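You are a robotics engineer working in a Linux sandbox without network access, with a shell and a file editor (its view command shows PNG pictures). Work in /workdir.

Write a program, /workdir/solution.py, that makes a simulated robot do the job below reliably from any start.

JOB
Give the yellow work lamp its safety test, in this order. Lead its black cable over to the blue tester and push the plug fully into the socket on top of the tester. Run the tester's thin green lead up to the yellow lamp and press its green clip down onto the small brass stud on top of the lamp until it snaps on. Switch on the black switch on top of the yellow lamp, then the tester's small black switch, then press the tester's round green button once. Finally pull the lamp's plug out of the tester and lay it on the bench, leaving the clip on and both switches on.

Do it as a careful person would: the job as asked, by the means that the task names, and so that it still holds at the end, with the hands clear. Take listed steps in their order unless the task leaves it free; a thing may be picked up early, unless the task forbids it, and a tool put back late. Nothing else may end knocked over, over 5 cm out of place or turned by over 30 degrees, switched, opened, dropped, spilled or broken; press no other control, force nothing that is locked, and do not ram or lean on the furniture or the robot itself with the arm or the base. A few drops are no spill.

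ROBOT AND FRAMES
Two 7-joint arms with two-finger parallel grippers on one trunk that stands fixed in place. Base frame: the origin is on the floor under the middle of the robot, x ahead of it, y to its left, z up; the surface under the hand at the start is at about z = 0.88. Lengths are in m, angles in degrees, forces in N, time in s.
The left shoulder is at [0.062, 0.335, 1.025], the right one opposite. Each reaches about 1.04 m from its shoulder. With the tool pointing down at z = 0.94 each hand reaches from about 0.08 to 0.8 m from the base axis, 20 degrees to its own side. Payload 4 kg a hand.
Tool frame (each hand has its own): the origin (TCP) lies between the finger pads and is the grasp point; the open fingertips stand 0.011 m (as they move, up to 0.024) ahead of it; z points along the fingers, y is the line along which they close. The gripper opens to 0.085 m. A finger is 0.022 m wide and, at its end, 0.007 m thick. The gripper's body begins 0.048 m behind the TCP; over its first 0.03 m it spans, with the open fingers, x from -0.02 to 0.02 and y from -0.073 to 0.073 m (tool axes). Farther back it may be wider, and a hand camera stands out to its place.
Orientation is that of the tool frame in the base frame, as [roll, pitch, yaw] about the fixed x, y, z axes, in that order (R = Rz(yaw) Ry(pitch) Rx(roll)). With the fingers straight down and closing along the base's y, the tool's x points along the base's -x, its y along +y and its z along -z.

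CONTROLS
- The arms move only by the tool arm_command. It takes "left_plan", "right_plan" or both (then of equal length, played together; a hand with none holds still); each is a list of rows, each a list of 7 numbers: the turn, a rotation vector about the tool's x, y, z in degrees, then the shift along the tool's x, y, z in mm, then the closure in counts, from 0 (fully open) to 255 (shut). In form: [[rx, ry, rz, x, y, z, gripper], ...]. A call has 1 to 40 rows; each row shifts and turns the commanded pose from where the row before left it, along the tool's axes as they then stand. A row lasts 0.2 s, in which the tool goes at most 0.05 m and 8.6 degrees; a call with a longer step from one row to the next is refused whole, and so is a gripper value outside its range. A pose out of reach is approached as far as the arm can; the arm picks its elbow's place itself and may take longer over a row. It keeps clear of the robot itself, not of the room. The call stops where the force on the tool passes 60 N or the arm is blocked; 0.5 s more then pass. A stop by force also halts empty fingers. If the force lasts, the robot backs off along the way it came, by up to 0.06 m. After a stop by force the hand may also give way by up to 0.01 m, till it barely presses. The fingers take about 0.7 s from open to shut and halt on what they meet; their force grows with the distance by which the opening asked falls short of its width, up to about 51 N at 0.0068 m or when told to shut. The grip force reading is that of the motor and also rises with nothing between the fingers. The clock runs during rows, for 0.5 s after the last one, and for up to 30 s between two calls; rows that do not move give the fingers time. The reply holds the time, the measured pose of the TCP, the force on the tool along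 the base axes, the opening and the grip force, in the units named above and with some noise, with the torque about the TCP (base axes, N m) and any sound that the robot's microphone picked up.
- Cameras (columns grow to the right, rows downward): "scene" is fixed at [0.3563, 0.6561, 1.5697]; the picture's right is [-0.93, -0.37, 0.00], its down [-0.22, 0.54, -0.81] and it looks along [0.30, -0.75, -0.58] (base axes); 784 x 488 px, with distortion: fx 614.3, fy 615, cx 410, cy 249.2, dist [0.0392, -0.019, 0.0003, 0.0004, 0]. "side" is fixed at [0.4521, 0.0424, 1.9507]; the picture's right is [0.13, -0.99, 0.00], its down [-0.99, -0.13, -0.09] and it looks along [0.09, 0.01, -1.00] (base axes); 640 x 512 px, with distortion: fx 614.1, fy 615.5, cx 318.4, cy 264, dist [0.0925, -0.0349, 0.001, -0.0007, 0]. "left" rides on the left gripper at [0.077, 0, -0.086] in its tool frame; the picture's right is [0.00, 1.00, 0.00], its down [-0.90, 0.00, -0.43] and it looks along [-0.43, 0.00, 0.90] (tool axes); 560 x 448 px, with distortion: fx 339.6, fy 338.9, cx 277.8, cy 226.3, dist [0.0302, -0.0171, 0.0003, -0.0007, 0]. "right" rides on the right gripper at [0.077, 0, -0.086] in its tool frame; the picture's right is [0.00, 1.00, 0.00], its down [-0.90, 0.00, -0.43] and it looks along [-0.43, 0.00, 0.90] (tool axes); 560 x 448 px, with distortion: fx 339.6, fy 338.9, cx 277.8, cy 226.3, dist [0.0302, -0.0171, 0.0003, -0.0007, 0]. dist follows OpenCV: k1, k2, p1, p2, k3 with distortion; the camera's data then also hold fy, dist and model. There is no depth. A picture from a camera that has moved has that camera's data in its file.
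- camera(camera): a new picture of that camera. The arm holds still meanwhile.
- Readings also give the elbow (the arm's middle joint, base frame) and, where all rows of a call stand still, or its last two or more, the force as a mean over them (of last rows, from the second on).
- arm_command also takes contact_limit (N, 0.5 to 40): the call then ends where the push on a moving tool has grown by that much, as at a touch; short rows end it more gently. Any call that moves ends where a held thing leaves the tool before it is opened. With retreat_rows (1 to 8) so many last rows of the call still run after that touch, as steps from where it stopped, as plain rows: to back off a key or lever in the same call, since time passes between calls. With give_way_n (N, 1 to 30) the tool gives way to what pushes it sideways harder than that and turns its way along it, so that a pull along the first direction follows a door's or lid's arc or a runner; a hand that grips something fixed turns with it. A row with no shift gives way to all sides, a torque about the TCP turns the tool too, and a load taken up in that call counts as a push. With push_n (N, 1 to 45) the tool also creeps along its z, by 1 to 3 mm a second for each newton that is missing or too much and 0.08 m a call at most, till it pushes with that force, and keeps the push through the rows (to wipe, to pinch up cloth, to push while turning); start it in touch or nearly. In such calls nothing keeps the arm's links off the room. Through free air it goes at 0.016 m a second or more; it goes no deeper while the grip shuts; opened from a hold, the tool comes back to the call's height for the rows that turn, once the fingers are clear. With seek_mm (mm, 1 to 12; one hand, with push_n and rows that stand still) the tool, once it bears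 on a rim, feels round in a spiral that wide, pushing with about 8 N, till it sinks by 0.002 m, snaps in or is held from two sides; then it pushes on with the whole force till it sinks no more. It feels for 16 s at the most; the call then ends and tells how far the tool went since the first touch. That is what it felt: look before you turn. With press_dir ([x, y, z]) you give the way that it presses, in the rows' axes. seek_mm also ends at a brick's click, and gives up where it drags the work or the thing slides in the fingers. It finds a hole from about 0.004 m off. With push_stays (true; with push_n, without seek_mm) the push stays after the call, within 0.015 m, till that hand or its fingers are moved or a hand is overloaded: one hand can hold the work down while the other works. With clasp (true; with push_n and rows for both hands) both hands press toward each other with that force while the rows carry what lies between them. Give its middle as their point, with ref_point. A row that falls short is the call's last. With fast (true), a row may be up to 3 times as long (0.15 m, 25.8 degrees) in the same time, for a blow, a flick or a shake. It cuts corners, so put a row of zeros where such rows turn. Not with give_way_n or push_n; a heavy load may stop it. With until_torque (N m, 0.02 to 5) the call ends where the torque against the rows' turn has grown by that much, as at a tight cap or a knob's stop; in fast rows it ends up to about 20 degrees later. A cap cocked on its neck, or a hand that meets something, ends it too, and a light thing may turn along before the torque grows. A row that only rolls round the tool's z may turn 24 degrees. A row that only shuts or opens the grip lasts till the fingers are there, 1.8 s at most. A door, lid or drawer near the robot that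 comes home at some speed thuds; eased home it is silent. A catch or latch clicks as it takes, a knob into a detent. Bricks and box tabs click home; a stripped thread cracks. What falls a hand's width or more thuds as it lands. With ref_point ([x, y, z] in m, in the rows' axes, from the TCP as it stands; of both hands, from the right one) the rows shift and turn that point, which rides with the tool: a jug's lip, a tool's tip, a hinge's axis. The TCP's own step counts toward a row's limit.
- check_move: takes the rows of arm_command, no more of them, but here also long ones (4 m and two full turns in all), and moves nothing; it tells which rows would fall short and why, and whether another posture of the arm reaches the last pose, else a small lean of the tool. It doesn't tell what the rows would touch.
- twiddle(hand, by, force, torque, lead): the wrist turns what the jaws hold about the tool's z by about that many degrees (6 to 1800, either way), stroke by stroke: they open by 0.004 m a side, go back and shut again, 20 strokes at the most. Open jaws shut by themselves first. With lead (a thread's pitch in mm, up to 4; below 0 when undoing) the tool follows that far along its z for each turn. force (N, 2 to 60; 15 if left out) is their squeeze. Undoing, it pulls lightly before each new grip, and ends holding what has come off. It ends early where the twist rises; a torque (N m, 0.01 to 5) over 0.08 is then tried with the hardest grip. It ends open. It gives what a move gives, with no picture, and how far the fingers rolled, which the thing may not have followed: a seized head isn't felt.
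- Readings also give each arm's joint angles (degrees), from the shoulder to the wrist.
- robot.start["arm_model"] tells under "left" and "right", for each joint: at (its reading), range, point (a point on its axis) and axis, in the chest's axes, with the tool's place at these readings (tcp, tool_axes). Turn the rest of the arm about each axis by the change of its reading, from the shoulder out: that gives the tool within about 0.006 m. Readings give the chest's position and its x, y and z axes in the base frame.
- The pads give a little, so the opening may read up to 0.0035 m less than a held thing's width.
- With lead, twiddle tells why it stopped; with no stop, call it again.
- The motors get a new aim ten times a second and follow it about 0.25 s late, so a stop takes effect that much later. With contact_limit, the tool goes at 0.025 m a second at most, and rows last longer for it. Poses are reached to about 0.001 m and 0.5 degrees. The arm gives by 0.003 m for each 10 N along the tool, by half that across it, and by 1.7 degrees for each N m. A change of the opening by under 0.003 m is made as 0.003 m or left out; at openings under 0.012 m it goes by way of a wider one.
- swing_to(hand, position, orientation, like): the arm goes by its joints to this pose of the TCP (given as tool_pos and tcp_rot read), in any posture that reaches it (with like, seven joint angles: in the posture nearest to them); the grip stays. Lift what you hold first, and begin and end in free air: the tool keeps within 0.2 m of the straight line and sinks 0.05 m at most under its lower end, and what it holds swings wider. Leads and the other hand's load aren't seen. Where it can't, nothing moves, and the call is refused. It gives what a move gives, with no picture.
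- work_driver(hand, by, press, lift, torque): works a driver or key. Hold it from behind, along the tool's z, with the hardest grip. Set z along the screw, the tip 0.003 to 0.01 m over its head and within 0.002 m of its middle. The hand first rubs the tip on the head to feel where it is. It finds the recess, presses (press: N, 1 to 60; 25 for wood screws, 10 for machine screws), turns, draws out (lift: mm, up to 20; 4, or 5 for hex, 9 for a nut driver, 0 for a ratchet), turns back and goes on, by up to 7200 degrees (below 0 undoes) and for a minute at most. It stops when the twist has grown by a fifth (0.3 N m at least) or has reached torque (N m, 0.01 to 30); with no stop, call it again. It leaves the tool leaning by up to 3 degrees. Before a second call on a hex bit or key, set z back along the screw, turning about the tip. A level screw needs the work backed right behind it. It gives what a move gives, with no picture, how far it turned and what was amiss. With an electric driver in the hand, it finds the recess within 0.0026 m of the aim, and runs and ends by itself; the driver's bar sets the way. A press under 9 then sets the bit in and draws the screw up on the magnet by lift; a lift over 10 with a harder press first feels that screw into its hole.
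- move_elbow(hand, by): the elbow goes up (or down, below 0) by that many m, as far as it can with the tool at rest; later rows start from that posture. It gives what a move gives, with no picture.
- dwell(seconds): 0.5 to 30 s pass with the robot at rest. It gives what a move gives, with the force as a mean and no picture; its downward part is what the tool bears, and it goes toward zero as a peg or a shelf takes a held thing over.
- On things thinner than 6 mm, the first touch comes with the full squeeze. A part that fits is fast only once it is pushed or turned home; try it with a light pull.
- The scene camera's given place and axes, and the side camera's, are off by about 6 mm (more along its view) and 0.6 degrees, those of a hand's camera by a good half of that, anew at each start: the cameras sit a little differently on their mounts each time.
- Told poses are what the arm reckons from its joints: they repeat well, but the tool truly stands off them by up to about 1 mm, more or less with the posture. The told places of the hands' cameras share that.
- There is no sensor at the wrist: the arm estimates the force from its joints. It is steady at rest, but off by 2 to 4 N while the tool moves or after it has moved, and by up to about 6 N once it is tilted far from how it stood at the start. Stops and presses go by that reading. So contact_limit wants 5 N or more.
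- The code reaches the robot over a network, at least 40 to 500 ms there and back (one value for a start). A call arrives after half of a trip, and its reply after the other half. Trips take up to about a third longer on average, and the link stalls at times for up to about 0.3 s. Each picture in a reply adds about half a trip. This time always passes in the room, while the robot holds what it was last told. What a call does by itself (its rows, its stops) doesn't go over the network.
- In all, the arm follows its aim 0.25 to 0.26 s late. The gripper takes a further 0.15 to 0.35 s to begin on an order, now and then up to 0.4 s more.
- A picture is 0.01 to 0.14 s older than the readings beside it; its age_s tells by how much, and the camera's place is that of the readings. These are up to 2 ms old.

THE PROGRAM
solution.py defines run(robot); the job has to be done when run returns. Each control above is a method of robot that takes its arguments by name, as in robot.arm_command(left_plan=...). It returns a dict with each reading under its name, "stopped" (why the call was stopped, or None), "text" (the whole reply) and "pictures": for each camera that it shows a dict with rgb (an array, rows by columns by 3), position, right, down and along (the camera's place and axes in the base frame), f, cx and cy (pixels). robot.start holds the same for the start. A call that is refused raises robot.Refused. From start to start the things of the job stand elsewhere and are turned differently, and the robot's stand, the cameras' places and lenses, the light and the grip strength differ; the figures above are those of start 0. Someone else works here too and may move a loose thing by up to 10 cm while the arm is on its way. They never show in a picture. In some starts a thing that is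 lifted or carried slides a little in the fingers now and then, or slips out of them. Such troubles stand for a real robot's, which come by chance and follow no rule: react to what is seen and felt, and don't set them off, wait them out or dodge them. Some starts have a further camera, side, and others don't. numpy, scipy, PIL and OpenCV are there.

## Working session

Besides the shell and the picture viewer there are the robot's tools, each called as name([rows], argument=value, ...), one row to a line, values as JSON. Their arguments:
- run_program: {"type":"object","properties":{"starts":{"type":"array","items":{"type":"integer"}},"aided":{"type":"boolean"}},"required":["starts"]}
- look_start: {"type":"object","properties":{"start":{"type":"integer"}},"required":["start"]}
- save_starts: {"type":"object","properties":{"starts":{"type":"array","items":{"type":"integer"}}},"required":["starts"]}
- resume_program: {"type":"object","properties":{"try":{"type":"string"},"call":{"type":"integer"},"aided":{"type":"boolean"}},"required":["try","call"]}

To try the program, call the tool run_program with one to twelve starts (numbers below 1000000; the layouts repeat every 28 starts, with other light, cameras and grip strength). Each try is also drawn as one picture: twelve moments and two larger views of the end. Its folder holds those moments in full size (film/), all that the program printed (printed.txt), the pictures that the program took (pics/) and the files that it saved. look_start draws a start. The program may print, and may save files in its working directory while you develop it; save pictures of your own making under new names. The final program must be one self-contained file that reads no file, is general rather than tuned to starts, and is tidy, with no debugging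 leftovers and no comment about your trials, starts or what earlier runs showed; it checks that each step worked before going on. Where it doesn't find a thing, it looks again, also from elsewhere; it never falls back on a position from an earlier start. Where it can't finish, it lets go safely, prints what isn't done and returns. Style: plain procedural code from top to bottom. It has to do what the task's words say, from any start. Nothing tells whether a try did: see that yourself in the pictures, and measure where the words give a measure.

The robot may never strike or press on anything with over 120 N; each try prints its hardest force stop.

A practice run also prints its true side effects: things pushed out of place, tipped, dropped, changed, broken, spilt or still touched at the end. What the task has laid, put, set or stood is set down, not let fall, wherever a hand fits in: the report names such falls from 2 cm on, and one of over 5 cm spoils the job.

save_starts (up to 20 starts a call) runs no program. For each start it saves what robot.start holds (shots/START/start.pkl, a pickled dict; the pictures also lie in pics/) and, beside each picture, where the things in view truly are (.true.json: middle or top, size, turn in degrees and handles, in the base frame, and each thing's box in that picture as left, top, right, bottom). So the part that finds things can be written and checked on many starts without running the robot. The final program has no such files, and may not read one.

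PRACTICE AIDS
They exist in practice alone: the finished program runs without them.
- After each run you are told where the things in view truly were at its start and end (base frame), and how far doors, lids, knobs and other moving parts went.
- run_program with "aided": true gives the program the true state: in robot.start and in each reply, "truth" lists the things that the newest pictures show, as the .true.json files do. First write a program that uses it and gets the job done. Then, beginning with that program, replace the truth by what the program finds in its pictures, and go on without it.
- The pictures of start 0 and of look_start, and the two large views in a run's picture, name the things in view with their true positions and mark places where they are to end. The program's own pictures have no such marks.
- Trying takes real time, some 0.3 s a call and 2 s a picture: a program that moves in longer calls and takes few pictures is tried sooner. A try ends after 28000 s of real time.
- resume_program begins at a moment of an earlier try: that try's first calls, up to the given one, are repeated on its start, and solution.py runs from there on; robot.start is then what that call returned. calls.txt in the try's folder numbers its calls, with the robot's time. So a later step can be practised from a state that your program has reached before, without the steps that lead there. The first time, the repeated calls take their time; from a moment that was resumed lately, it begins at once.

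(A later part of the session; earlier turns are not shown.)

```bash
cd /workdir; ls; ls dev dev/parts; wc -l dev/parts/*.py; cat dev/parts/00_head.py dev/parts/10_geometry.py dev/parts/20_arm.py
```

```text
__pycache__
dev
pics
runs
shots
solution.py
start0
dev:
base.py
build.sh
dbg.py
ed.py
geo.py
grips.py
lg.sh
lib.py
model0.py
mont.py
off.py
parts
parts_013
pm.py
rv.py
summ.py
t_ik.py
trace.py
x_collect.py
x_mech.py
x_pull.py
x_tog.py

dev/parts:
00_head.py
10_geometry.py
20_arm.py
30_room.py
40_motion.py
50_camera.py
55_vision.py
60_find.py
70_carry.py
80_steps.py
99_run.py
   65 dev/parts/00_head.py
   97 dev/parts/10_geometry.py
   94 dev/parts/20_arm.py
  120 dev/parts/30_room.py
  221 dev/parts/40_motion.py
   80 dev/parts/50_camera.py
  174 dev/parts/55_vision.py
  287 dev/parts/60_find.py
  242 dev/parts/70_carry.py
  291 dev/parts/80_steps.py
   61 dev/parts/99_run.py
 1732 total
"""Safety test of the yellow work lamp, for a robot with two arms.

All lengths are in metres, angles in degrees and forces in newtons. Poses are 4 x 4 matrices in the base frame.
"""
import itertools
import math

import cv2
import numpy as np
from scipy.optimize import least_squares
from scipy.spatial.distance import cdist
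from scipy.spatial.transform import Rotation

HANDS = ("left", "right")
UP = np.array([0.0, 0.0, 1.0])
BENCH_Z = 0.88
OPEN = 0.085
WRIST_TO_TCP = 0.3095
CAMERA_PLACE = np.array([0.077, 0.0, -0.086])
CAMERA_SIGHT = np.array([-0.34, 0.0, 0.94])

# The tester's frame lies on the bench under its socket; the tester is bolted to the bench.
FIXTURES = {
    "tester": ((-0.082, -0.062, 0.0), (0.082, 0.202, 0.061)),
    "plate": ((-0.1, -0.08, 0.0), (0.1, 0.222, 0.008)),
    "socket": ((-0.043, -0.043, 0.0), (0.043, 0.043, 0.097)),
    "tester switch": ((-0.05, 0.15, 0.0), (-0.01, 0.17, 0.082)),
    "button": ((-0.043, 0.092, 0.0), (-0.017, 0.118, 0.07)),
    "wall": ((0.335, -2.0, 0.0), (0.6, 1.0, 1.0)),
    "shelf": ((0.095, -2.0, 0.515), (0.6, 0.72, 0.8)),
    "free outlet": ((0.295, 0.247, 0.112), (0.4, 0.343, 0.208)),
    "tester's outlet": ((0.265, -0.025, 0.09), (0.4, 0.075, 0.208)),
    "lamp's outlet": ((0.265, 0.515, 0.09), (0.4, 0.615, 0.208)),
    "heat gun": ((-0.125, -0.48, 0.0), (0.2, -0.345, 0.37)),
    "heat gun's lead": ((0.15, -0.42, 0.0), (0.4, -0.165, 0.26)),
}

# A lamp's frame lies on the bench under its middle; x points to the stud, y to its back.
LAMP_PARTS = {
    "head": ((-0.061, -0.026, 0.0), (0.061, 0.026, 0.17)),
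    "yoke": ((-0.08, -0.016, 0.0), (0.08, 0.016, 0.135)),
    "foot": ((-0.07, -0.052, 0.0), (0.07, 0.052, 0.014)),
    "switch": ((-0.008, -0.016, 0.17), (0.008, 0.016, 0.193)),
}

# The plug's frame lies in the middle of its body; the pins point along -z and the cable leaves along -y.
PLUG_HALF = np.array([0.0177, 0.0197, 0.0134])
PIN_TIPS = np.array([[-0.0095, 0, -0.031], [0.0095, 0, -0.031]])

# Places in the frames of the tester and of the lamp.
SOCKET = np.array([0.0, 0.0, 0.097])
PLUG_HOME = np.array([0.0, 0.0, 0.109])
BUTTON = np.array([-0.03, 0.105, 0.068])
DISPLAY = np.array([0.04, 0.125, 0.062])
TESTER_PIVOT = np.array([-0.03, 0.16, 0.061])
LEAD_START = np.array([-0.05, 0.21, 0.03])
LAMP_PIVOT = np.array([0.0, 0.0, 0.171])
STUD = np.array([0.04, 0.0, 0.172])
CLIP_HOME = np.array([0.04, 0.0, 0.191])

# Poses of the left hand for a look over the whole bench (position, heading, tilt); the right hand mirrors them.
SURVEY = (((0.45, 0.23, 1.19), 80, 15), ((0.45, 0.2, 1.21), 0, 10),
          ((0.5, 0.19, 1.25), -30, 35), ((0.45, 0.25, 1.27), -10, 52))

known = {}


# ---------------------------------------------------------------- geometry

def unit(vector):
    vector = np.asarray(vector, float)
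    return vector / np.maximum(np.linalg.norm(vector, axis=-1, keepdims=True), 1e-12)


def wrapped(degrees):
    return (degrees + 180.0) % 360.0 - 180.0


def bearing(vector):
    """Compass angle of a vector's horizontal part, in degrees."""
    return np.degrees(np.arctan2(vector[..., 1], vector[..., 0]))


def level(degrees):
    """The horizontal unit vector with this bearing."""
    return np.array([math.cos(math.radians(degrees)), math.sin(math.radians(degrees)), 0.0])


def angle_between(first, second):
    return np.degrees(np.arccos(np.clip(np.sum(unit(first) * unit(second), axis=-1), -1, 1)))


def turn(axis, degrees):
    return Rotation.from_rotvec(unit(axis) * math.radians(degrees)).as_matrix()


def frame(rotation=np.eye(3), position=(0, 0, 0)):
    pose = np.eye(4)
    pose[:3, :3] = rotation
    pose[:3, 3] = position
    return pose


def small_move(six):
    """The pose made of a shift (m) and a rotation vector (rad)."""
    return frame(Rotation.from_rotvec(six[3:]).as_matrix(), six[:3])


def shifted(pose, by):
    return frame(position=by) @ pose


def backed(pose, distance):
    """A tool pose drawn back along its fingers."""
    return pose @ frame(position=(0, 0, -distance))


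def placed(pose, points):
    return np.asarray(points, float) @ pose[:3, :3].T + pose[:3, 3]


def inverse(pose):
    return frame(pose[:3, :3].T, -pose[:3, :3].T @ pose[:3, 3])


def turn_between(first, second):
    trace = np.sum(first[..., :3, :3] * second[..., :3, :3], axis=(-2, -1))
    return np.degrees(np.arccos(np.clip((trace - 1) / 2, -1, 1)))


def distance_between(first, second):
    return np.linalg.norm(first[..., :3, 3] - second[..., :3, 3], axis=-1)


def tool_pose(position, heading, tilt, roll=0.0):
    """Fingers leaning by tilt toward heading; with no roll the camera is on the upper side."""
    down = np.diag([1.0, -1.0, -1.0])
    return frame(turn(UP, heading) @ turn([0, 1, 0], -tilt) @ down @ turn(UP, roll), position)


def between(first, second, shares):
    """Poses on the straight way from first to second; both may be stacks of poses."""
    first, second = np.broadcast_arrays(first, second)
    spin = Rotation.from_matrix(np.swapaxes(first[..., :3, :3], -1, -2) @ second[..., :3, :3]).as_rotvec()
    poses = []
    for share in shares:
        pose = first + share * (second - first)
        pose[..., :3, :3] = first[..., :3, :3] @ Rotation.from_rotvec(spin * share).as_matrix()
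        poses.append(pose)
    return poses


def box(pose, low, high):
    """An obstacle: a box between two corners given in the axes of pose."""
    low, high = np.array(low, float), np.array(high, float)
    return inverse(pose @ frame(position=(low + high) / 2)), (high - low) / 2


def box_distance(obstacle, points):
    to_box, half = obstacle
    beyond = np.abs(placed(to_box, points)) - half
    return np.linalg.norm(np.maximum(beyond, 0), axis=-1) + np.minimum(beyond.max(axis=-1), 0)


# ---------------------------------------------------------------- model of the arms

def arm_chain(hand, angles):
    """Tool poses, joint points and joint axes for a stack of joint angles."""
    model = known["model"][hand]
    count = len(angles)
    rotation, origin = np.tile(np.eye(3), (count, 1, 1)), np.tile(known["chest"], (count, 1))
    points, axes = np.empty((count, 7, 3)), np.empty((count, 7, 3))
    for joint in range(7):
        point, axis = np.array(model["point"][joint]), unit(model["axis"][joint])
        points[:, joint], axes[:, joint] = rotation @ point + origin, rotation @ axis
        angle = np.radians(angles[:, joint] - model["at"][joint])[:, None, None]
        skew = np.cross(np.eye(3), axis)
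        rotation = rotation @ (np.eye(3) + np.sin(angle) * skew + (1 - np.cos(angle)) * (skew @ skew))
        origin = points[:, joint] - rotation @ point
    tool = np.tile(np.eye(4), (count, 1, 1))
    tool[:, :3, :3] = rotation @ unit(model["tool_axes"]).T
    tool[:, :3, 3] = rotation @ model["tcp"] + origin
    return tool, points, axes


def jacobian(tool, points, axes):
    return np.concatenate([np.cross(axes, tool[:, None, :3, 3] - points), axes], axis=2).transpose(0, 2, 1)


def pose_error(tool, goal):
    spin = goal[:, :3, :3] @ tool[:, :3, :3].transpose(0, 2, 1)
    return np.hstack([goal[:, :3, 3] - tool[:, :3, 3], Rotation.from_matrix(spin).as_rotvec()])


def step_joints(hand, angles, goal, rounds):
    """Joint angles nearer to the goal poses by the least joint motion, as the arm chooses them."""
    for _ in range(rounds):
        tool, points, axes = arm_chain(hand, angles)
        slope = jacobian(tool, points, axes)
        pull = np.linalg.solve(slope @ slope.transpose(0, 2, 1) + 1e-4 * np.eye(6), pose_error(tool, goal)[..., None])
        change = np.degrees(slope.transpose(0, 2, 1) @ pull)[..., 0]
        angles = angles + change / np.maximum(1, np.abs(change).max(axis=1, keepdims=True) / 25)
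    return angles


def elbow_up(hand, goal):
    """Joint angles for a stack of tool poses, with the elbow above the line from shoulder to wrist."""
    _, points, _ = arm_chain(hand, np.zeros((1, 7)))
    upper, fore = np.linalg.norm(points[0, 3] - points[0, 1]), np.linalg.norm(points[0, 5] - points[0, 3])
    line = goal[:, :3, 3] - WRIST_TO_TCP * goal[:, :3, 2] - points[0, 1]
    span = np.clip(np.linalg.norm(line, axis=1), 0.2, upper + fore - 0.004)
    angles = np.zeros((len(goal), 7))
    angles[:, 0] = -bearing(line) if hand == "left" else bearing(line)
    angles[:, 1] = angle_between(line, UP) - np.degrees(np.arccos((upper**2 + span**2 - fore**2) / (2 * upper * span)))
    angles[:, 3] = 180 - np.degrees(np.arccos((upper**2 + fore**2 - span**2) / (2 * upper * fore)))
    angles[:, 5] = 45.0
    for _ in range(12):
        tool, points, axes = arm_chain(hand, angles)
        wrist = axes[:, 4:].transpose(0, 2, 1)
        normal = wrist.transpose(0, 2, 1) @ wrist + 0.02 * np.eye(3)
        change = np.degrees(np.linalg.solve(normal, wrist.transpose(0, 2, 1) @ pose_error(tool, goal)[:, 3:, None]))
        angles[:, 4:] += np.clip(change[..., 0], -35, 35)
    return step_joints(hand, angles, goal, 5)


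def elbow_aside(points):
    """How far the elbow stands off the upright plane through shoulder and wrist."""
    return np.abs(np.sum((points[:, 3] - points[:, 1]) * unit(np.cross(points[:, 5] - points[:, 1], UP)), axis=1))


def tip_reach(width):
    """How far the fingertips stand ahead of the TCP at this opening."""
    return 0.024 - 0.013 * (width / OPEN) ** 2.3


def hand_balls(width):
    """Balls (x, y, z, radius) in the tool frame that cover the hand at this opening."""
    tip, half = tip_reach(width), width / 2
    finger = [(x, half + 0.004, tip - back, 0.004) for x in (-0.007, 0.007) for back in (0.004, 0.016, 0.03)]
    finger += [(0, half + 0.013, tip - 0.036, 0.014), (0, 0.5 * half + 0.028, tip - 0.058, 0.02),
               (0, 0.25 * half + 0.042, -0.07, 0.021), (0.06, 0.027, -0.172, 0.034), (-0.048, 0.01, -0.1, 0.021)]
    body = [(0, 0, -0.075, 0.032), (0, 0, -0.11, 0.042), (0.083, 0, -0.098, 0.025), (-0.048, 0, -0.125, 0.027)]
    body += [(0, 0, z, 0.048) for z in (-0.15, -0.19, -0.23, -0.27)]
    return np.array(finger + [(x, -y, z, radius) for x, y, z, radius in finger] + body)


def arm_balls(tool, points, width, load=None):
    """Centres and radii of balls that cover hand, load and arm, for stacks of postures."""
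    balls = hand_balls(width) if load is None else np.vstack([hand_balls(width), load])
    centres = [balls[:, :3] @ tool[:, :3, :3].transpose(0, 2, 1) + tool[:, None, :3, 3]]
    radii = [balls[:, 3]]
    for first, last, sizes in ((1, 3, (0.055, 0.05, 0.05, 0.05, 0.055, 0.07)), (3, 5, (0.06, 0.047, 0.045, 0.05, 0.06))):
        share = np.linspace(0, 1, len(sizes) + 1)[1:, None]
        centres.append(points[:, None, first] * (1 - share) + points[:, None, last] * share)
        radii.append(sizes)
    return np.concatenate(centres, axis=1), np.concatenate(radii)
```

```bash
cd /workdir; cat dev/parts/30_room.py dev/parts/40_motion.py
```

```text
# ---------------------------------------------------------------- what the arms must keep off

def named_boxes():
    """Boxes round the furniture and round the things found so far, with some room to spare."""
    boxes = {"bench": box(frame(), (0.24, -2, 0.7), (1.2, 0.7, BENCH_Z)),
             "trunk": box(frame(), (-0.2, -0.42, 0.7), (0.17, 0.42, 0.9))}
    if "tester" in known:
        for name, (low, high) in FIXTURES.items():
            boxes[name] = box(known["tester"], low, high)
    for name in ("lamp", "other lamp"):
        if name in known:
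            spare = 0.0 if name == "lamp" else 0.012
            for part, (low, high) in LAMP_PARTS.items():
                boxes[f"{name} {part}"] = box(known[name], np.array(low) - spare, np.array(high) + spare)
    if "clip" in known:
        boxes["clip"] = box(known["clip"], (-0.014, -0.014, -0.017), (0.014, 0.014, 0.019))
    if "plug" in known:
        boxes["plug"] = box(known["plug"], -PLUG_HALF - 0.002, PLUG_HALF + 0.002)
    return boxes


def obstacles(leave_out=()):
    return [obstacle for name, obstacle in named_boxes().items() if name not in leave_out]


def boxes_of(*words):
    return [obstacle for name, obstacle in named_boxes().items() if name.endswith(words)]


def room_at(points, boxes):
    return np.min([box_distance(obstacle, points) for obstacle in boxes], axis=0)


def clearance(hand, angles, width, load=None, leave_out=()):
    """Least room between the arm and anything else for a stack of postures; negative past a joint's limit."""
    tool, points, _ = arm_chain(hand, angles)
    centres, radii = arm_balls(tool, points, width, load)
    room = (room_at(centres, obstacles(leave_out)) - radii).min(axis=1)
    if "other arm" not in leave_out:
        other = other_hand(hand)
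        other_tool, other_points, _ = arm_chain(other, joints(other)[None])
        other_centres, other_radii = arm_balls(other_tool, other_points, OPEN)
        big = other_radii > 0.012
        gaps = cdist(centres.reshape(-1, 3), other_centres[0, big]) - other_radii[big]
        room = np.minimum(room, (gaps.min(axis=1).reshape(len(angles), -1) - radii).min(axis=1) - 0.025)
    limits = np.array(known["model"][hand]["range"]) + [3, -3]
    limits[3, 0] = 16.0
    outside = ((angles < limits[:, 0]) | (angles > limits[:, 1])).any(axis=1)
    return np.where(outside, -1.0, room)


def awkwardness(hand, poses, width, load=None, leave_out=()):
    """A cost for each of these tool poses with the elbow up; infinite where it is blocked or out of reach."""
    cost = np.full(len(poses), np.inf)
    wrist = poses[:, :3, 3] - WRIST_TO_TCP * poses[:, :3, 2]
    near = np.flatnonzero((np.linalg.norm(wrist - shoulder(hand), axis=1) < 0.725) & (poses[:, 2, 2] < 0.05))
    if len(near):
        angles = elbow_up(hand, poses[near])
        room = clearance(hand, angles, width, load, leave_out)
        fine = np.abs(pose_error(arm_chain(hand, angles)[0], poses[near])).max(axis=1) < 0.001
        fine &= (np.abs(angles[:, 5]) > 12) & (room > 0.001)
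        strains = [1 - room / 0.025, 1.5 - angles[:, 3] / 35, angles[:, 3] / 15 - 7.3, np.abs(angles[:, 4]) / 50 - 0.7,
                   np.minimum(1.8 - angles[:, 5] / 22, 1.9), np.abs(angles[:, 6]) / 50 - 2]
        cost[near[fine]] = (np.maximum(strains, 0) ** 2).sum(axis=0)[fine]
    return cost


def effort(hand, poses):
    """A cost for the leverage that an upright push or pull at these tool poses has on shoulder and wrist."""
    reach = np.linalg.norm(poses[:, :2, 3] - shoulder(hand)[:2], axis=1)
    return (reach / 0.6) ** 4 + 4 * (1 - poses[:, 2, 2] ** 2) ** 2


def trace(hand, routes, width, load=None, leave_out=()):
    """Plays routes (lists of poses from the present one on) on the model; gives a cost each, infinite if blocked."""
    routes = np.asarray(routes)
    angles = np.tile(joints(hand), (len(routes), 1))
    first = arm_chain(hand, angles[:1])[0][0]
    least = min(0.001, clearance(hand, angles[:1], width, load, leave_out)[0] - 0.001)
    cost, alive, behind = np.zeros(len(routes)), np.arange(len(routes)), np.tile(first, (len(routes), 1, 1))
    for leg in range(routes.shape[1]):
        error = pose_error(behind, routes[:, leg])
        length = np.linalg.norm(error[:, :3], axis=1) + 0.15 * np.linalg.norm(error[:, 3:], axis=1)
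        steps = int(length[alive].max() / 0.02) + 1
        for goal in between(behind, routes[:, leg], np.arange(1, steps + 1) / steps):
            moved = step_joints(hand, angles[alive], goal[alive], 3)
            room = clearance(hand, moved, width, load, leave_out)
            tool, points, _ = arm_chain(hand, moved)
            fine = np.abs(pose_error(tool, goal[alive])).max(axis=1) < 0.002
            swing = np.abs(moved - angles[alive]).max(axis=1)
            cramped = np.clip(1 - room / 0.04, 0, 1) ** 2 + np.clip(1 - moved[:, 3] / 30, 0, 1)
            cramped += np.clip(1 - np.abs(moved[:, 5]) / 25, 0, 1) + (elbow_aside(points) / 0.25) ** 2
            cost[alive] += length[alive] / steps * (1 + 6 * cramped) + 0.002 * swing
            angles[alive] = moved
            alive = alive[fine & (room > least) & (swing < 25)]
            if not len(alive):
                return np.full(len(routes), np.inf)
        behind = routes[:, leg]
    return np.where(np.isin(np.arange(len(routes)), alive), cost, np.inf)


def detours(hand, goal, count, spread):
    """Routes to goal over two poses on the way, scattered round the straight way and round the joints' way."""
    start, random = aim(hand), known["random"]
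    shares = np.array([[1 / 3], [2 / 3]])
    by_joints = arm_chain(hand, joints(hand) * (1 - shares) + elbow_up(hand, goal[None]) * shares)[0]
    ways = [np.array(between(start, goal, shares[:, 0])), by_joints]
    routes = [[*way, goal] for way in ways]
    for index in range(count):
        size = spread * random.uniform(0.15, 1)
        common = random.normal(0, 0.08, 3) + [-0.03, 0, 0.08]
        vias = []
        for via, end in zip(ways[index % 2], (start, goal)):
            near_end = via[:3, 3] + random.uniform(0, 1) * (end[:3, 3] - via[:3, 3])
            spin = Rotation.from_rotvec(size * random.normal(0, 0.25, 3)).as_matrix()
            vias.append(frame(spin @ via[:3, :3], near_end + size * (common + random.normal(0, 0.04, 3))))
        routes.append([*vias, goal])
    return np.array(routes)


# ---------------------------------------------------------------- moving the arms

def other_hand(hand):
    return HANDS[hand == "left"]


def shoulder(hand):
    return np.array(known["model"][hand]["point"][1]) + known["chest"]


def joints(hand):
    return np.array(known["reading"][f"{hand}_joint angles"], float)


def measured(hand):
    reading = known["reading"]
    rotation = Rotation.from_euler("xyz", reading[f"{hand}_tcp_rot"], degrees=True).as_matrix()
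    return frame(rotation, reading[f"{hand}_tool_pos"])


def aim(hand):
    """The pose that the hand was last told to take."""
    return known["aim"][hand]


def force(hand):
    return np.array(known["reading"][f"{hand}_wrist_force"], float)


def opening(hand):
    return known["reading"][f"{hand}_width"]


def call(control, **arguments):
    """Uses one of the robot's controls and keeps the readings and the sounds of its reply."""
    reply = getattr(known["robot"], control)(**arguments)
    known["sounds"] += [line for line in reply["text"].splitlines() if line.startswith("heard")]
    if control != "camera":
        known["reading"] = reply
    return reply


def listen():
    known["sounds"] = []


def heard(sound):
    """Whether there was such a sound since listening began."""
    return any(sound in line for line in known["sounds"])


def plan_of(hand, rows):
    return {f"{hand}_plan": [[float(value) for value in row] + [known["closure"][hand]] for row in rows]}


def send(hand, rows, **options):
    """Plays rows on one hand; tells whether they ran to their end."""
    for first in range(0, len(rows), 40):
        call("arm_command", **plan_of(hand, rows[first:first + 40]), **options)
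        if known["reading"]["stopped"] or "push_n" in options:
            known["aim"][hand] = measured(hand)
            return not known["reading"]["stopped"]
    return True


def rows_along(start, poses, pace):
    rows = []
    for goal in poses:
        shift = goal[:3, 3] - start[:3, 3]
        spin = Rotation.from_matrix(start[:3, :3].T @ goal[:3, :3]).as_rotvec(degrees=True)
        count = int(max(np.linalg.norm(shift) / pace, np.linalg.norm(spin) / min(8.0, 300 * pace))) + 1
        for pose in between(start, goal, np.arange(count) / count):
            rows.append(np.r_[spin / count, 1000 * pose[:3, :3].T @ shift / count])
        start = goal
    return rows


def move(hand, *poses, pace=0.035, **options):
    """Straight moves through these poses, at pace metres a row; tells whether nothing stopped them."""
    rows = rows_along(aim(hand), poses, pace)
    known["aim"][hand] = poses[-1]
    return send(hand, rows + [np.zeros(6)], **options)


def move_both(goals):
    """Straight moves of both hands at once, well above the bench."""
    rows = {hand: rows_along(aim(hand), [goals[hand]], 0.04) for hand in HANDS}
    count = max(map(len, rows.values())) + 1
    plans = [plan_of(hand, rows[hand] + [np.zeros(6)] * (count - len(rows[hand]))) for hand in HANDS]
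    call("arm_command", **plans[0], **plans[1])
    known["aim"] = {hand: measured(hand) if known["reading"]["stopped"] else goals[hand] for hand in HANDS}


def off_aim(hand):
    return distance_between(aim(hand), measured(hand)) > 0.003 or turn_between(aim(hand), measured(hand)) > 1.5


def forget_strain(hand):
    """In free air: lets the arm catch up with its aim, or else makes the aim agree with the arm."""
    if off_aim(hand):
        send(hand, [np.zeros(6)] * 3)
    if off_aim(hand):
        known["aim"][hand] = measured(hand)


def settle_at(hand, goal, pace=0.015):
    """Moves to a pose in free air and takes out what the arm misses it by."""
    move(hand, goal, pace=pace)
    for _ in range(2):
        if distance_between(goal, measured(hand)) < 0.0009 and turn_between(goal, measured(hand)) < 0.9:
            break
        move(hand, between(aim(hand), aim(hand) @ inverse(measured(hand)) @ goal, [0.75])[0])


def want_fingers(hand, width):
    """Sets the opening that the next rows ask for."""
    known["closure"][hand] = int(np.clip(round(255 * (1 - width / OPEN)), 0, 255))


def set_fingers(hand, width):
    want_fingers(hand, width)
    send(hand, [np.zeros(6)])


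def press(hand, push, rows=7, **options):
    """Pushes straight down with this force."""
    down = -aim(hand)[2, :3]
    send(hand, [np.zeros(6)] * rows, push_n=push, press_dir=down.tolist(), **options)


def press_till_snap(hand, pushes):
    """Presses harder and harder till something snaps in, then eases off; tells whether it did."""
    for push in pushes:
        if not heard("snap"):
            press(hand, push)
    if not heard("snap") and force(hand)[2] > 38:
        send(hand, [np.r_[0, 0, 0, -aim(hand)[2, :3]]] * 5 + [np.zeros(6)] * 2)
    press(hand, 2, rows=5)
    return heard("snap")


def raise_elbow(hand):
    ideal = arm_chain(hand, elbow_up(hand, aim(hand)[None]))[1][0, 3]
    elbow = np.array(known["reading"][f"{hand}_elbow"])
    if np.linalg.norm(ideal - elbow) > 0.06 and ideal[2] - elbow[2] > 0.005:
        try:
            call("move_elbow", hand=hand, by=float(ideal[2] - elbow[2]))
        except known["robot"].Refused:
            return


def travel(hand, goal, load=None, leave_out=(), pace=0.04, extra_cost=None):
    """Takes the hand to a pose by a way that is clear of everything known; tells whether it got there."""
    forget_strain(hand)
    width = max(opening(hand), OPEN * (1 - known["closure"][hand] / 255))
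    for count, spread in ((40, 0.7), (200, 1.3), (400, 1.8)):
        routes = detours(hand, goal, count, spread)
        cost = trace(hand, routes, width, load, leave_out)
        if extra_cost:
            cost = cost + [extra_cost(route) for route in routes]
        if np.isfinite(cost.min()):
            if not move(hand, *routes[np.argmin(cost)], pace=pace):
                return False
            raise_elbow(hand)
            forget_strain(hand)
            if 0.003 < distance_between(goal, aim(hand)) < 0.03:
                move(hand, goal, pace=0.01)
            return distance_between(goal, measured(hand)) < 0.008
    return False


def mirrored(hand, position, heading, tilt):
    """A pose of the left hand, or its mirror image for the right one."""
    side = 1 if hand == "left" else -1
    return tool_pose(np.array(position) * [1, side, 1], side * heading, tilt)


def rest_pose(hand):
    return mirrored(hand, (0.42, 0.36, 1.27), 0, 35)


def swing(hand, goal, angles):
    """Takes the hand to a pose by its joints, in the posture nearest to these angles, if the arm can."""
    orientation = Rotation.from_matrix(goal[:3, :3]).as_euler("xyz", degrees=True)
    try:
        call("swing_to", hand=hand, position=goal[:3, 3].tolist(), orientation=orientation.tolist(), like=angles.tolist())
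    except known["robot"].Refused:
        return
    known["aim"][hand] = measured(hand) if known["reading"]["stopped"] else goal


def swing_to_rest(hand):
    """Swings a hand that is well above the bench to its rest, in the posture with the elbow up."""
    swing(hand, rest_pose(hand), elbow_up(hand, rest_pose(hand)[None])[0])
    forget_strain(hand)


def swing_elbow_in(hand):
    """Swings the elbow inward with the tool at rest; that shares an upward pull out among the shoulder's joints."""
    goal, angles = aim(hand), joints(hand)[None]
    upright = elbow_up(hand, goal[None])[0]
    for _ in range(6):
        for _ in range(4):
            free = np.linalg.svd(jacobian(*arm_chain(hand, angles))[0])[2][-1]
            angles = step_joints(hand, angles + 6 * np.sign(free[0]) * free, goal[None], 2)
        if joints(hand)[0] - upright[0] > 41 or clearance(hand, angles, opening(hand))[0] < 0.005:
            break
        swing(hand, goal, angles[0])
    forget_strain(hand)


def park(hand):
    """Takes an empty hand back to its rest."""
    goal = rest_pose(hand)
    if (distance_between(aim(hand), goal) > 0.01 or turn_between(aim(hand), goal) > 3) and not travel(hand, goal):
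        return False
    if np.abs(joints(hand) - elbow_up(hand, goal[None])[0]).max() > 20:
        swing_to_rest(hand)
    return True
```

```bash
cd /workdir; cat dev/parts/50_camera.py dev/parts/55_vision.py
```

```text
# ---------------------------------------------------------------- cameras

def take_picture(camera):
    """A new view: the picture, the camera's corrected pose and, for a hand camera, the hand's state."""
    view = dict(call("camera", camera=camera)["pictures"][camera], camera=camera)
    view["told"] = frame(unit([view["right"], view["down"], view["along"]]).T, view["position"])
    view["pose"] = view["told"] @ known["mount error"].get(camera, np.eye(4))
    view["screens"] = [screen for hand in HANDS for screen in finger_boxes(measured(hand), opening(hand))]
    if camera in HANDS:
        view["tool"] = measured(camera)
    if camera not in known["gain"]:
        balance(view)
    return view


def project(view, points):
    local = (np.asarray(points, float) - view["pose"][:3, 3]) @ view["pose"][:3, :3]
    depth = np.maximum(local[..., 2], 1e-3)
    x, y = np.clip(local[..., 0] / depth, -1.5, 1.5), np.clip(local[..., 1] / depth, -1.5, 1.5)
    k1, k2, p1, p2, k3 = view.get("dist", np.zeros(5))
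    square = x * x + y * y
    scale = 1 + square * (k1 + square * (k2 + square * k3))
    return np.stack([view["f"] * (x * scale + 2 * p1 * x * y + p2 * (square + 2 * x * x)) + view["cx"],
                     view.get("fy", view["f"]) * (y * scale + p1 * (square + 2 * y * y) + 2 * p2 * x * y) + view["cy"]], -1)


def camera_rays(view, pixels):
    """Directions of these pixels in the camera's own axes."""
    lens = np.array([[view["f"], 0, view["cx"]], [0, view.get("fy", view["f"]), view["cy"]], [0, 0, 1]])
    flat = cv2.undistortPoints(np.asarray(pixels, float).reshape(-1, 1, 2), lens, np.array(view.get("dist", np.zeros(5))))
    return unit(np.c_[flat[:, 0], np.ones(len(flat))])


def on_plane(pose, rays, height):
    """Where rays from a camera pose meet a level plane."""
    rays = rays @ pose[:3, :3].T
    return pose[:3, 3] + rays * ((height - pose[2, 3]) / rays[:, 2])[:, None]


def sample(image, pixels):
    """Image values at a grid or list of pixel positions; zero outside the picture."""
    grid = np.asarray(pixels, np.float32).reshape(len(pixels), -1, 2)
    return cv2.remap(np.asarray(image, np.float32), grid[..., 0], grid[..., 1], cv2.INTER_LINEAR)


def viewing_pose(target, distance, heading, tilt, roll=0.0):
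    """The tool pose from which the hand camera has target in clear view, just beyond the fingertips."""
    pose = tool_pose(target, heading, tilt, roll)
    return shifted(pose, -pose[:3, :3] @ (CAMERA_PLACE + distance * CAMERA_SIGHT))


def calibrate(hand, views):
    """Finds how the hand camera sits on its mount, from the grain of the bench as seen from several poses."""
    finder = cv2.SIFT_create(1500, contrastThreshold=0.008)
    features = []
    for view in views:
        spots, looks = finder.detectAndCompute(cv2.cvtColor(view["rgb"], cv2.COLOR_RGB2GRAY), None)
        features.append((camera_rays(view, [spot.pt for spot in spots]), looks))
    pairs = []
    for first, second in itertools.combinations(range(len(views)), 2):
        matches = cv2.BFMatcher(crossCheck=True).match(features[first][1], features[second][1])
        rays = features[first][0][[m.queryIdx for m in matches]], features[second][0][[m.trainIdx for m in matches]]
        gap = on_plane(views[first]["told"], rays[0], BENCH_Z) - on_plane(views[second]["told"], rays[1], BENCH_Z)
        close = np.linalg.norm(gap, axis=1) < 0.02
        pairs.append((views[first]["told"], rays[0][close], views[second]["told"], rays[1][close]))

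    def misfit(guess):
        error, height = small_move(guess[:6]), BENCH_Z + guess[6]
        gaps = [(on_plane(one @ error, rays, height) - on_plane(two @ error, others, height))[:, :2].ravel()
                for one, rays, two, others in pairs]
        return np.concatenate(gaps + [guess * [0.1, 0.1, 0.1, 0.05, 0.05, 0.05, 0.2]])

    guess = np.zeros(7)
    for scale in (0.004, 0.0015, 0.0005):
        guess = least_squares(misfit, guess, loss="cauchy", f_scale=scale, x_scale=0.001).x
    known["mount error"][hand] = small_move(guess[:6])
    for view in views:
        view["pose"] = view["told"] @ known["mount error"][hand]


# ---------------------------------------------------------------- finding shapes in pictures

def tone(view, colour):
    """How much each pixel has this colour, with 0.5 as the borderline; the bench serves as the white balance."""
    if colour not in view:
        red, green, blue = np.moveaxis(view["rgb"] * known["gain"][view["camera"]], -1, 0)
        most, least = np.maximum.reduce([red, green, blue]), np.minimum.reduce([red, green, blue])
        excess = {"black": lambda: (128 - 2 * most + least) / 110,
                  "yellow": lambda: ((np.minimum(red, green) - blue) / (green + 20) - 0.41) / 0.35,
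                  "green": lambda: ((green - np.maximum(red, blue)) / (green + 20) - 0.13) / 0.42,
                  "blue": lambda: ((blue - red) / (blue + 20) - 0.25) / 0.45,
                  "red": lambda: ((red - np.maximum(green, blue)) / (red + 20) - 0.42) / 0.2}
        view[colour] = np.clip(0.5 + excess[colour](), -1.0, 1.1).astype(np.float32)
    return view[colour]


def in_picture(view, pixels, border=2):
    height, width = view["rgb"].shape[:2]
    return ((pixels > border) & (pixels < np.array([width, height]) - 1 - border)).all(axis=-1)


def grid(xs, ys, height):
    return np.stack(np.broadcast_arrays(xs[:, None], ys[None], height), axis=-1)


def balance(view):
    """Sets a camera's colour gains from a view that is mostly bench."""
    pixels = project(view, grid(np.arange(0.4, 0.86, 0.01), np.arange(-0.4, 0.45, 0.01), BENCH_Z))
    colours = sample(view["rgb"], pixels)[in_picture(view, pixels)]
    wood = colours[(colours[:, 0] > np.maximum(colours[:, 1], 90)) & (colours[:, 1] > 0.9 * colours[:, 2])]
    gain = np.array([205, 170, 145]) / np.median(wood, axis=0) if len(wood) > 50 else np.full(3, 1.15)
    known["gain"][view["camera"]] = gain.astype(np.float32)


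def finger_boxes(tool, width):
    tip, half = tip_reach(width), width / 2
    return [box(tool @ frame(turn(UP, side)), low, high) for side in (0, 180) for low, high in (
        ((-0.0125, half - 0.0012, tip - 0.04), (0.0125, half + 0.009, tip + 0.0015)),
        ((-0.02, half - 0.001, -0.06), (0.02, half + 0.035, tip - 0.034)))]


def hidden(origin, points, boxes):
    """Which points cannot be seen from origin for these boxes."""
    covered = np.zeros(np.shape(points)[:-1], bool)
    for to_box, half in boxes:
        start = placed(to_box, origin)
        step = placed(to_box, points) - start + 1e-12
        low, high = (-half - start) / step, (half - start) / step
        enter, leave = np.minimum(low, high).max(axis=-1), np.maximum(low, high).min(axis=-1)
        covered |= (enter < leave) & (enter < 1) & (leave > 0)
    return covered


def likely_places(views, colour, heights, size, count=1, solids=()):
    """Level poses where a patch of this colour and size (length, width) stands out in most views, the best first.

    It is not sought within the solids, which are boxes, nor expected in views where they hide it.
    """
    cell = min(0.005, size[1] / 6)
    xs, ys = np.arange(0.27, 1.02, cell), np.arange(-0.55, 0.66, cell)
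    rim = np.arange(-size[0] / 2 - 0.025, size[0] / 2 + 0.025, cell)
    rim = grid(rim - rim.mean(), rim - rim.mean(), 0.0)
    found = []
    for height in heights:
        points, shown, seen = grid(xs, ys, height), 0.0, 0.0
        free = room_at(points, solids) > size[1] / 4 if solids else True
        for view in views:
            pixels = project(view, points)
            visible = in_picture(view, pixels) & free
            if "tool" in view:
                visible &= (pixels[..., 1] < view["cy"] + 55) | (np.abs(pixels[..., 0] - view["cx"]) < 100)
            visible[visible] = ~hidden(view["pose"][:3, 3], points[visible], solids)
            shown = shown + visible * np.clip(2 * sample(tone(view, colour), pixels) - 0.5, 0, 1)
            seen = seen + visible
        share = (shown / np.maximum(seen, min(2.3, len(views)))).astype(np.float32) ** 2
        for yaw in range(0, 180, 10) if size[0] > size[1] else [0]:
            beyond = (np.abs(rim @ turn(UP, yaw))[..., :2] - np.array(size) / 2).max(axis=-1)
            inner, outer = beyond < -0.002, (beyond > 0.008) & (beyond < 0.022)
            score = cv2.filter2D(share, -1, inner / inner.sum() - outer / outer.sum())
            for _ in range(count):
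                best = np.unravel_index(np.argmax(score), score.shape)
                found.append((score[best], frame(turn(UP, yaw), points[best])))
                score[np.linalg.norm(points - points[best], axis=-1) < 0.04] = 0
    places = []
    for score, pose in sorted(found, key=lambda entry: -entry[0]):
        if score > 0.12 and all(np.linalg.norm(pose[:2, 3] - other[:2, 3]) > 0.03 for other in places):
            places.append(pose)
    return places[:count]


def rounded_box(half, radius, middle=(0, 0, 0)):
    round_off = unit([step for step in itertools.product(range(4), repeat=3) if sum(step) == 3])
    return np.vstack([(np.array(half) - radius + radius * round_off) * signs
                      for signs in itertools.product((-1, 1), repeat=3)]) + middle


def rod(axis, *rings):
    """Corners of a turned body: each ring is its middle and its radius."""
    across = unit(np.cross(axis, [0.6, 0.48, 0.64]))
    spokes = np.array([turn(axis, degrees) @ across for degrees in range(0, 360, 15)])
    return np.vstack([middle + radius * spokes for middle, radius in rings])


def outline(view, parts, pose, spacing):
    """Points on the visible silhouette of a thing made of convex parts (in its own frame), and their normals."""
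    hulls = []
    for part in parts:
        flat = project(view, placed(pose, part))
        order = cv2.convexHull(flat.astype(np.float32), returnPoints=False)[:, 0]
        order = np.r_[order, order[0]]
        hulls.append((part[order], flat[order], unit(np.diff(flat[order], axis=0))[:, ::-1] * [1, -1]))
    points, normals = [], []
    for hull in hulls:
        corners, flat, outward = hull
        run_up = np.r_[0, np.cumsum(np.linalg.norm(np.diff(flat, axis=0), axis=1))]
        at = np.arange(0, run_up[-1] - 1e-6, max(spacing, run_up[-1] / 250))
        spots = np.stack([np.interp(at, run_up, column) for column in corners.T], axis=-1)
        pixels = project(view, placed(pose, spots))
        free = in_picture(view, pixels, 5)
        for other in hulls:
            if other is not hull:
                free &= ((pixels[:, None] - other[1][:-1]) * other[2]).sum(axis=-1).max(axis=1) > 1.5
        points.append(spots[free])
        normals.append(outward[np.searchsorted(run_up, at, "right") - 1][free])
    points, normals = np.vstack(points), np.vstack(normals)
    visible = ~hidden(view["pose"][:3, 3], placed(pose, points), view["screens"])
    return points[visible], normals[visible]


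def edges_near(view, colour, pixels, normals, reach):
    """How far out along each normal the colour ends (px), and whether it ends within reach at all."""
    steps = np.arange(-reach - 2, reach + 2.1, 0.5)
    profile = sample(tone(view, colour), pixels[:, None] + steps[:, None] * normals[:, None])
    fall = profile[:, :-6] - profile[:, 6:]
    proper = (profile[:, :-6] > 0.25) & (profile[:, 6:] < 0.5) & (fall > 0.25)
    merit = (proper * fall / (1 + (steps[3:-3] / reach) ** 2))[:, 1:-1]
    rows, best = np.arange(len(pixels)), np.argmax(merit, axis=1) + 1
    before, peak, after = fall[rows, best - 1], fall[rows, best], fall[rows, best + 1]
    fine = np.clip(0.5 * (after - before) / np.maximum(2 * peak - before - after, 1e-3), -1.5, 1.5)
    return steps[best + 3] + 0.5 * fine, merit.max(axis=1) > 0


def fit(views, shape, pose, leeway, reaches=(12, 8, 5, 3, 2)):
    """Moves a shape till its silhouette lies on the edges of its colour; gives the pose and the share that does.

    leeway is how far the pose may be off, as a shift (m) and a turn (degrees) in the shape's own axes.
    """
    colour, parts, floor = shape
    scale, first, guess, share = np.array(leeway) * np.r_[np.ones(3), np.radians(np.ones(3))], pose, np.zeros(6), 0.0
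    for reach in reaches:
        slopes, gaps, total = [], [], 0
        nudged = np.array([first @ small_move(scale * (guess + step)) for step in 1e-3 * np.eye(6)])
        for view in views:
            points, normals = outline(view, parts, pose, 2.0)
            points, normals = points[points[:, 2] > floor], normals[points[:, 2] > floor]
            if len(points):
                pixels = project(view, placed(pose, points))
                gap, found = edges_near(view, colour, pixels, normals, reach)
                moved = project(view, points @ nudged[:, :3, :3].transpose(0, 2, 1) + nudged[:, None, :3, 3])
                slopes.append((1e3 * (moved - pixels) * normals).sum(axis=-1).T[found])
                gaps.append(gap[found])
                total += len(points)
        if sum(map(len, gaps)) < 15:
            return pose, 0.0
        slopes, gaps, change = np.vstack(slopes), np.concatenate(gaps), np.zeros(6)
        for _ in range(4):
            weighted = slopes.T * 0.3 / (1 + ((gaps - slopes @ change) / (0.35 * reach)) ** 2)
            change = np.linalg.solve(weighted @ slopes + np.eye(6), weighted @ gaps - guess)
        guess = guess + change
        pose = first @ small_move(scale * guess)
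        share = np.exp(-0.5 * ((gaps - slopes @ change) / 1.1) ** 2).sum() / max(total, 40)
    return pose, share
```

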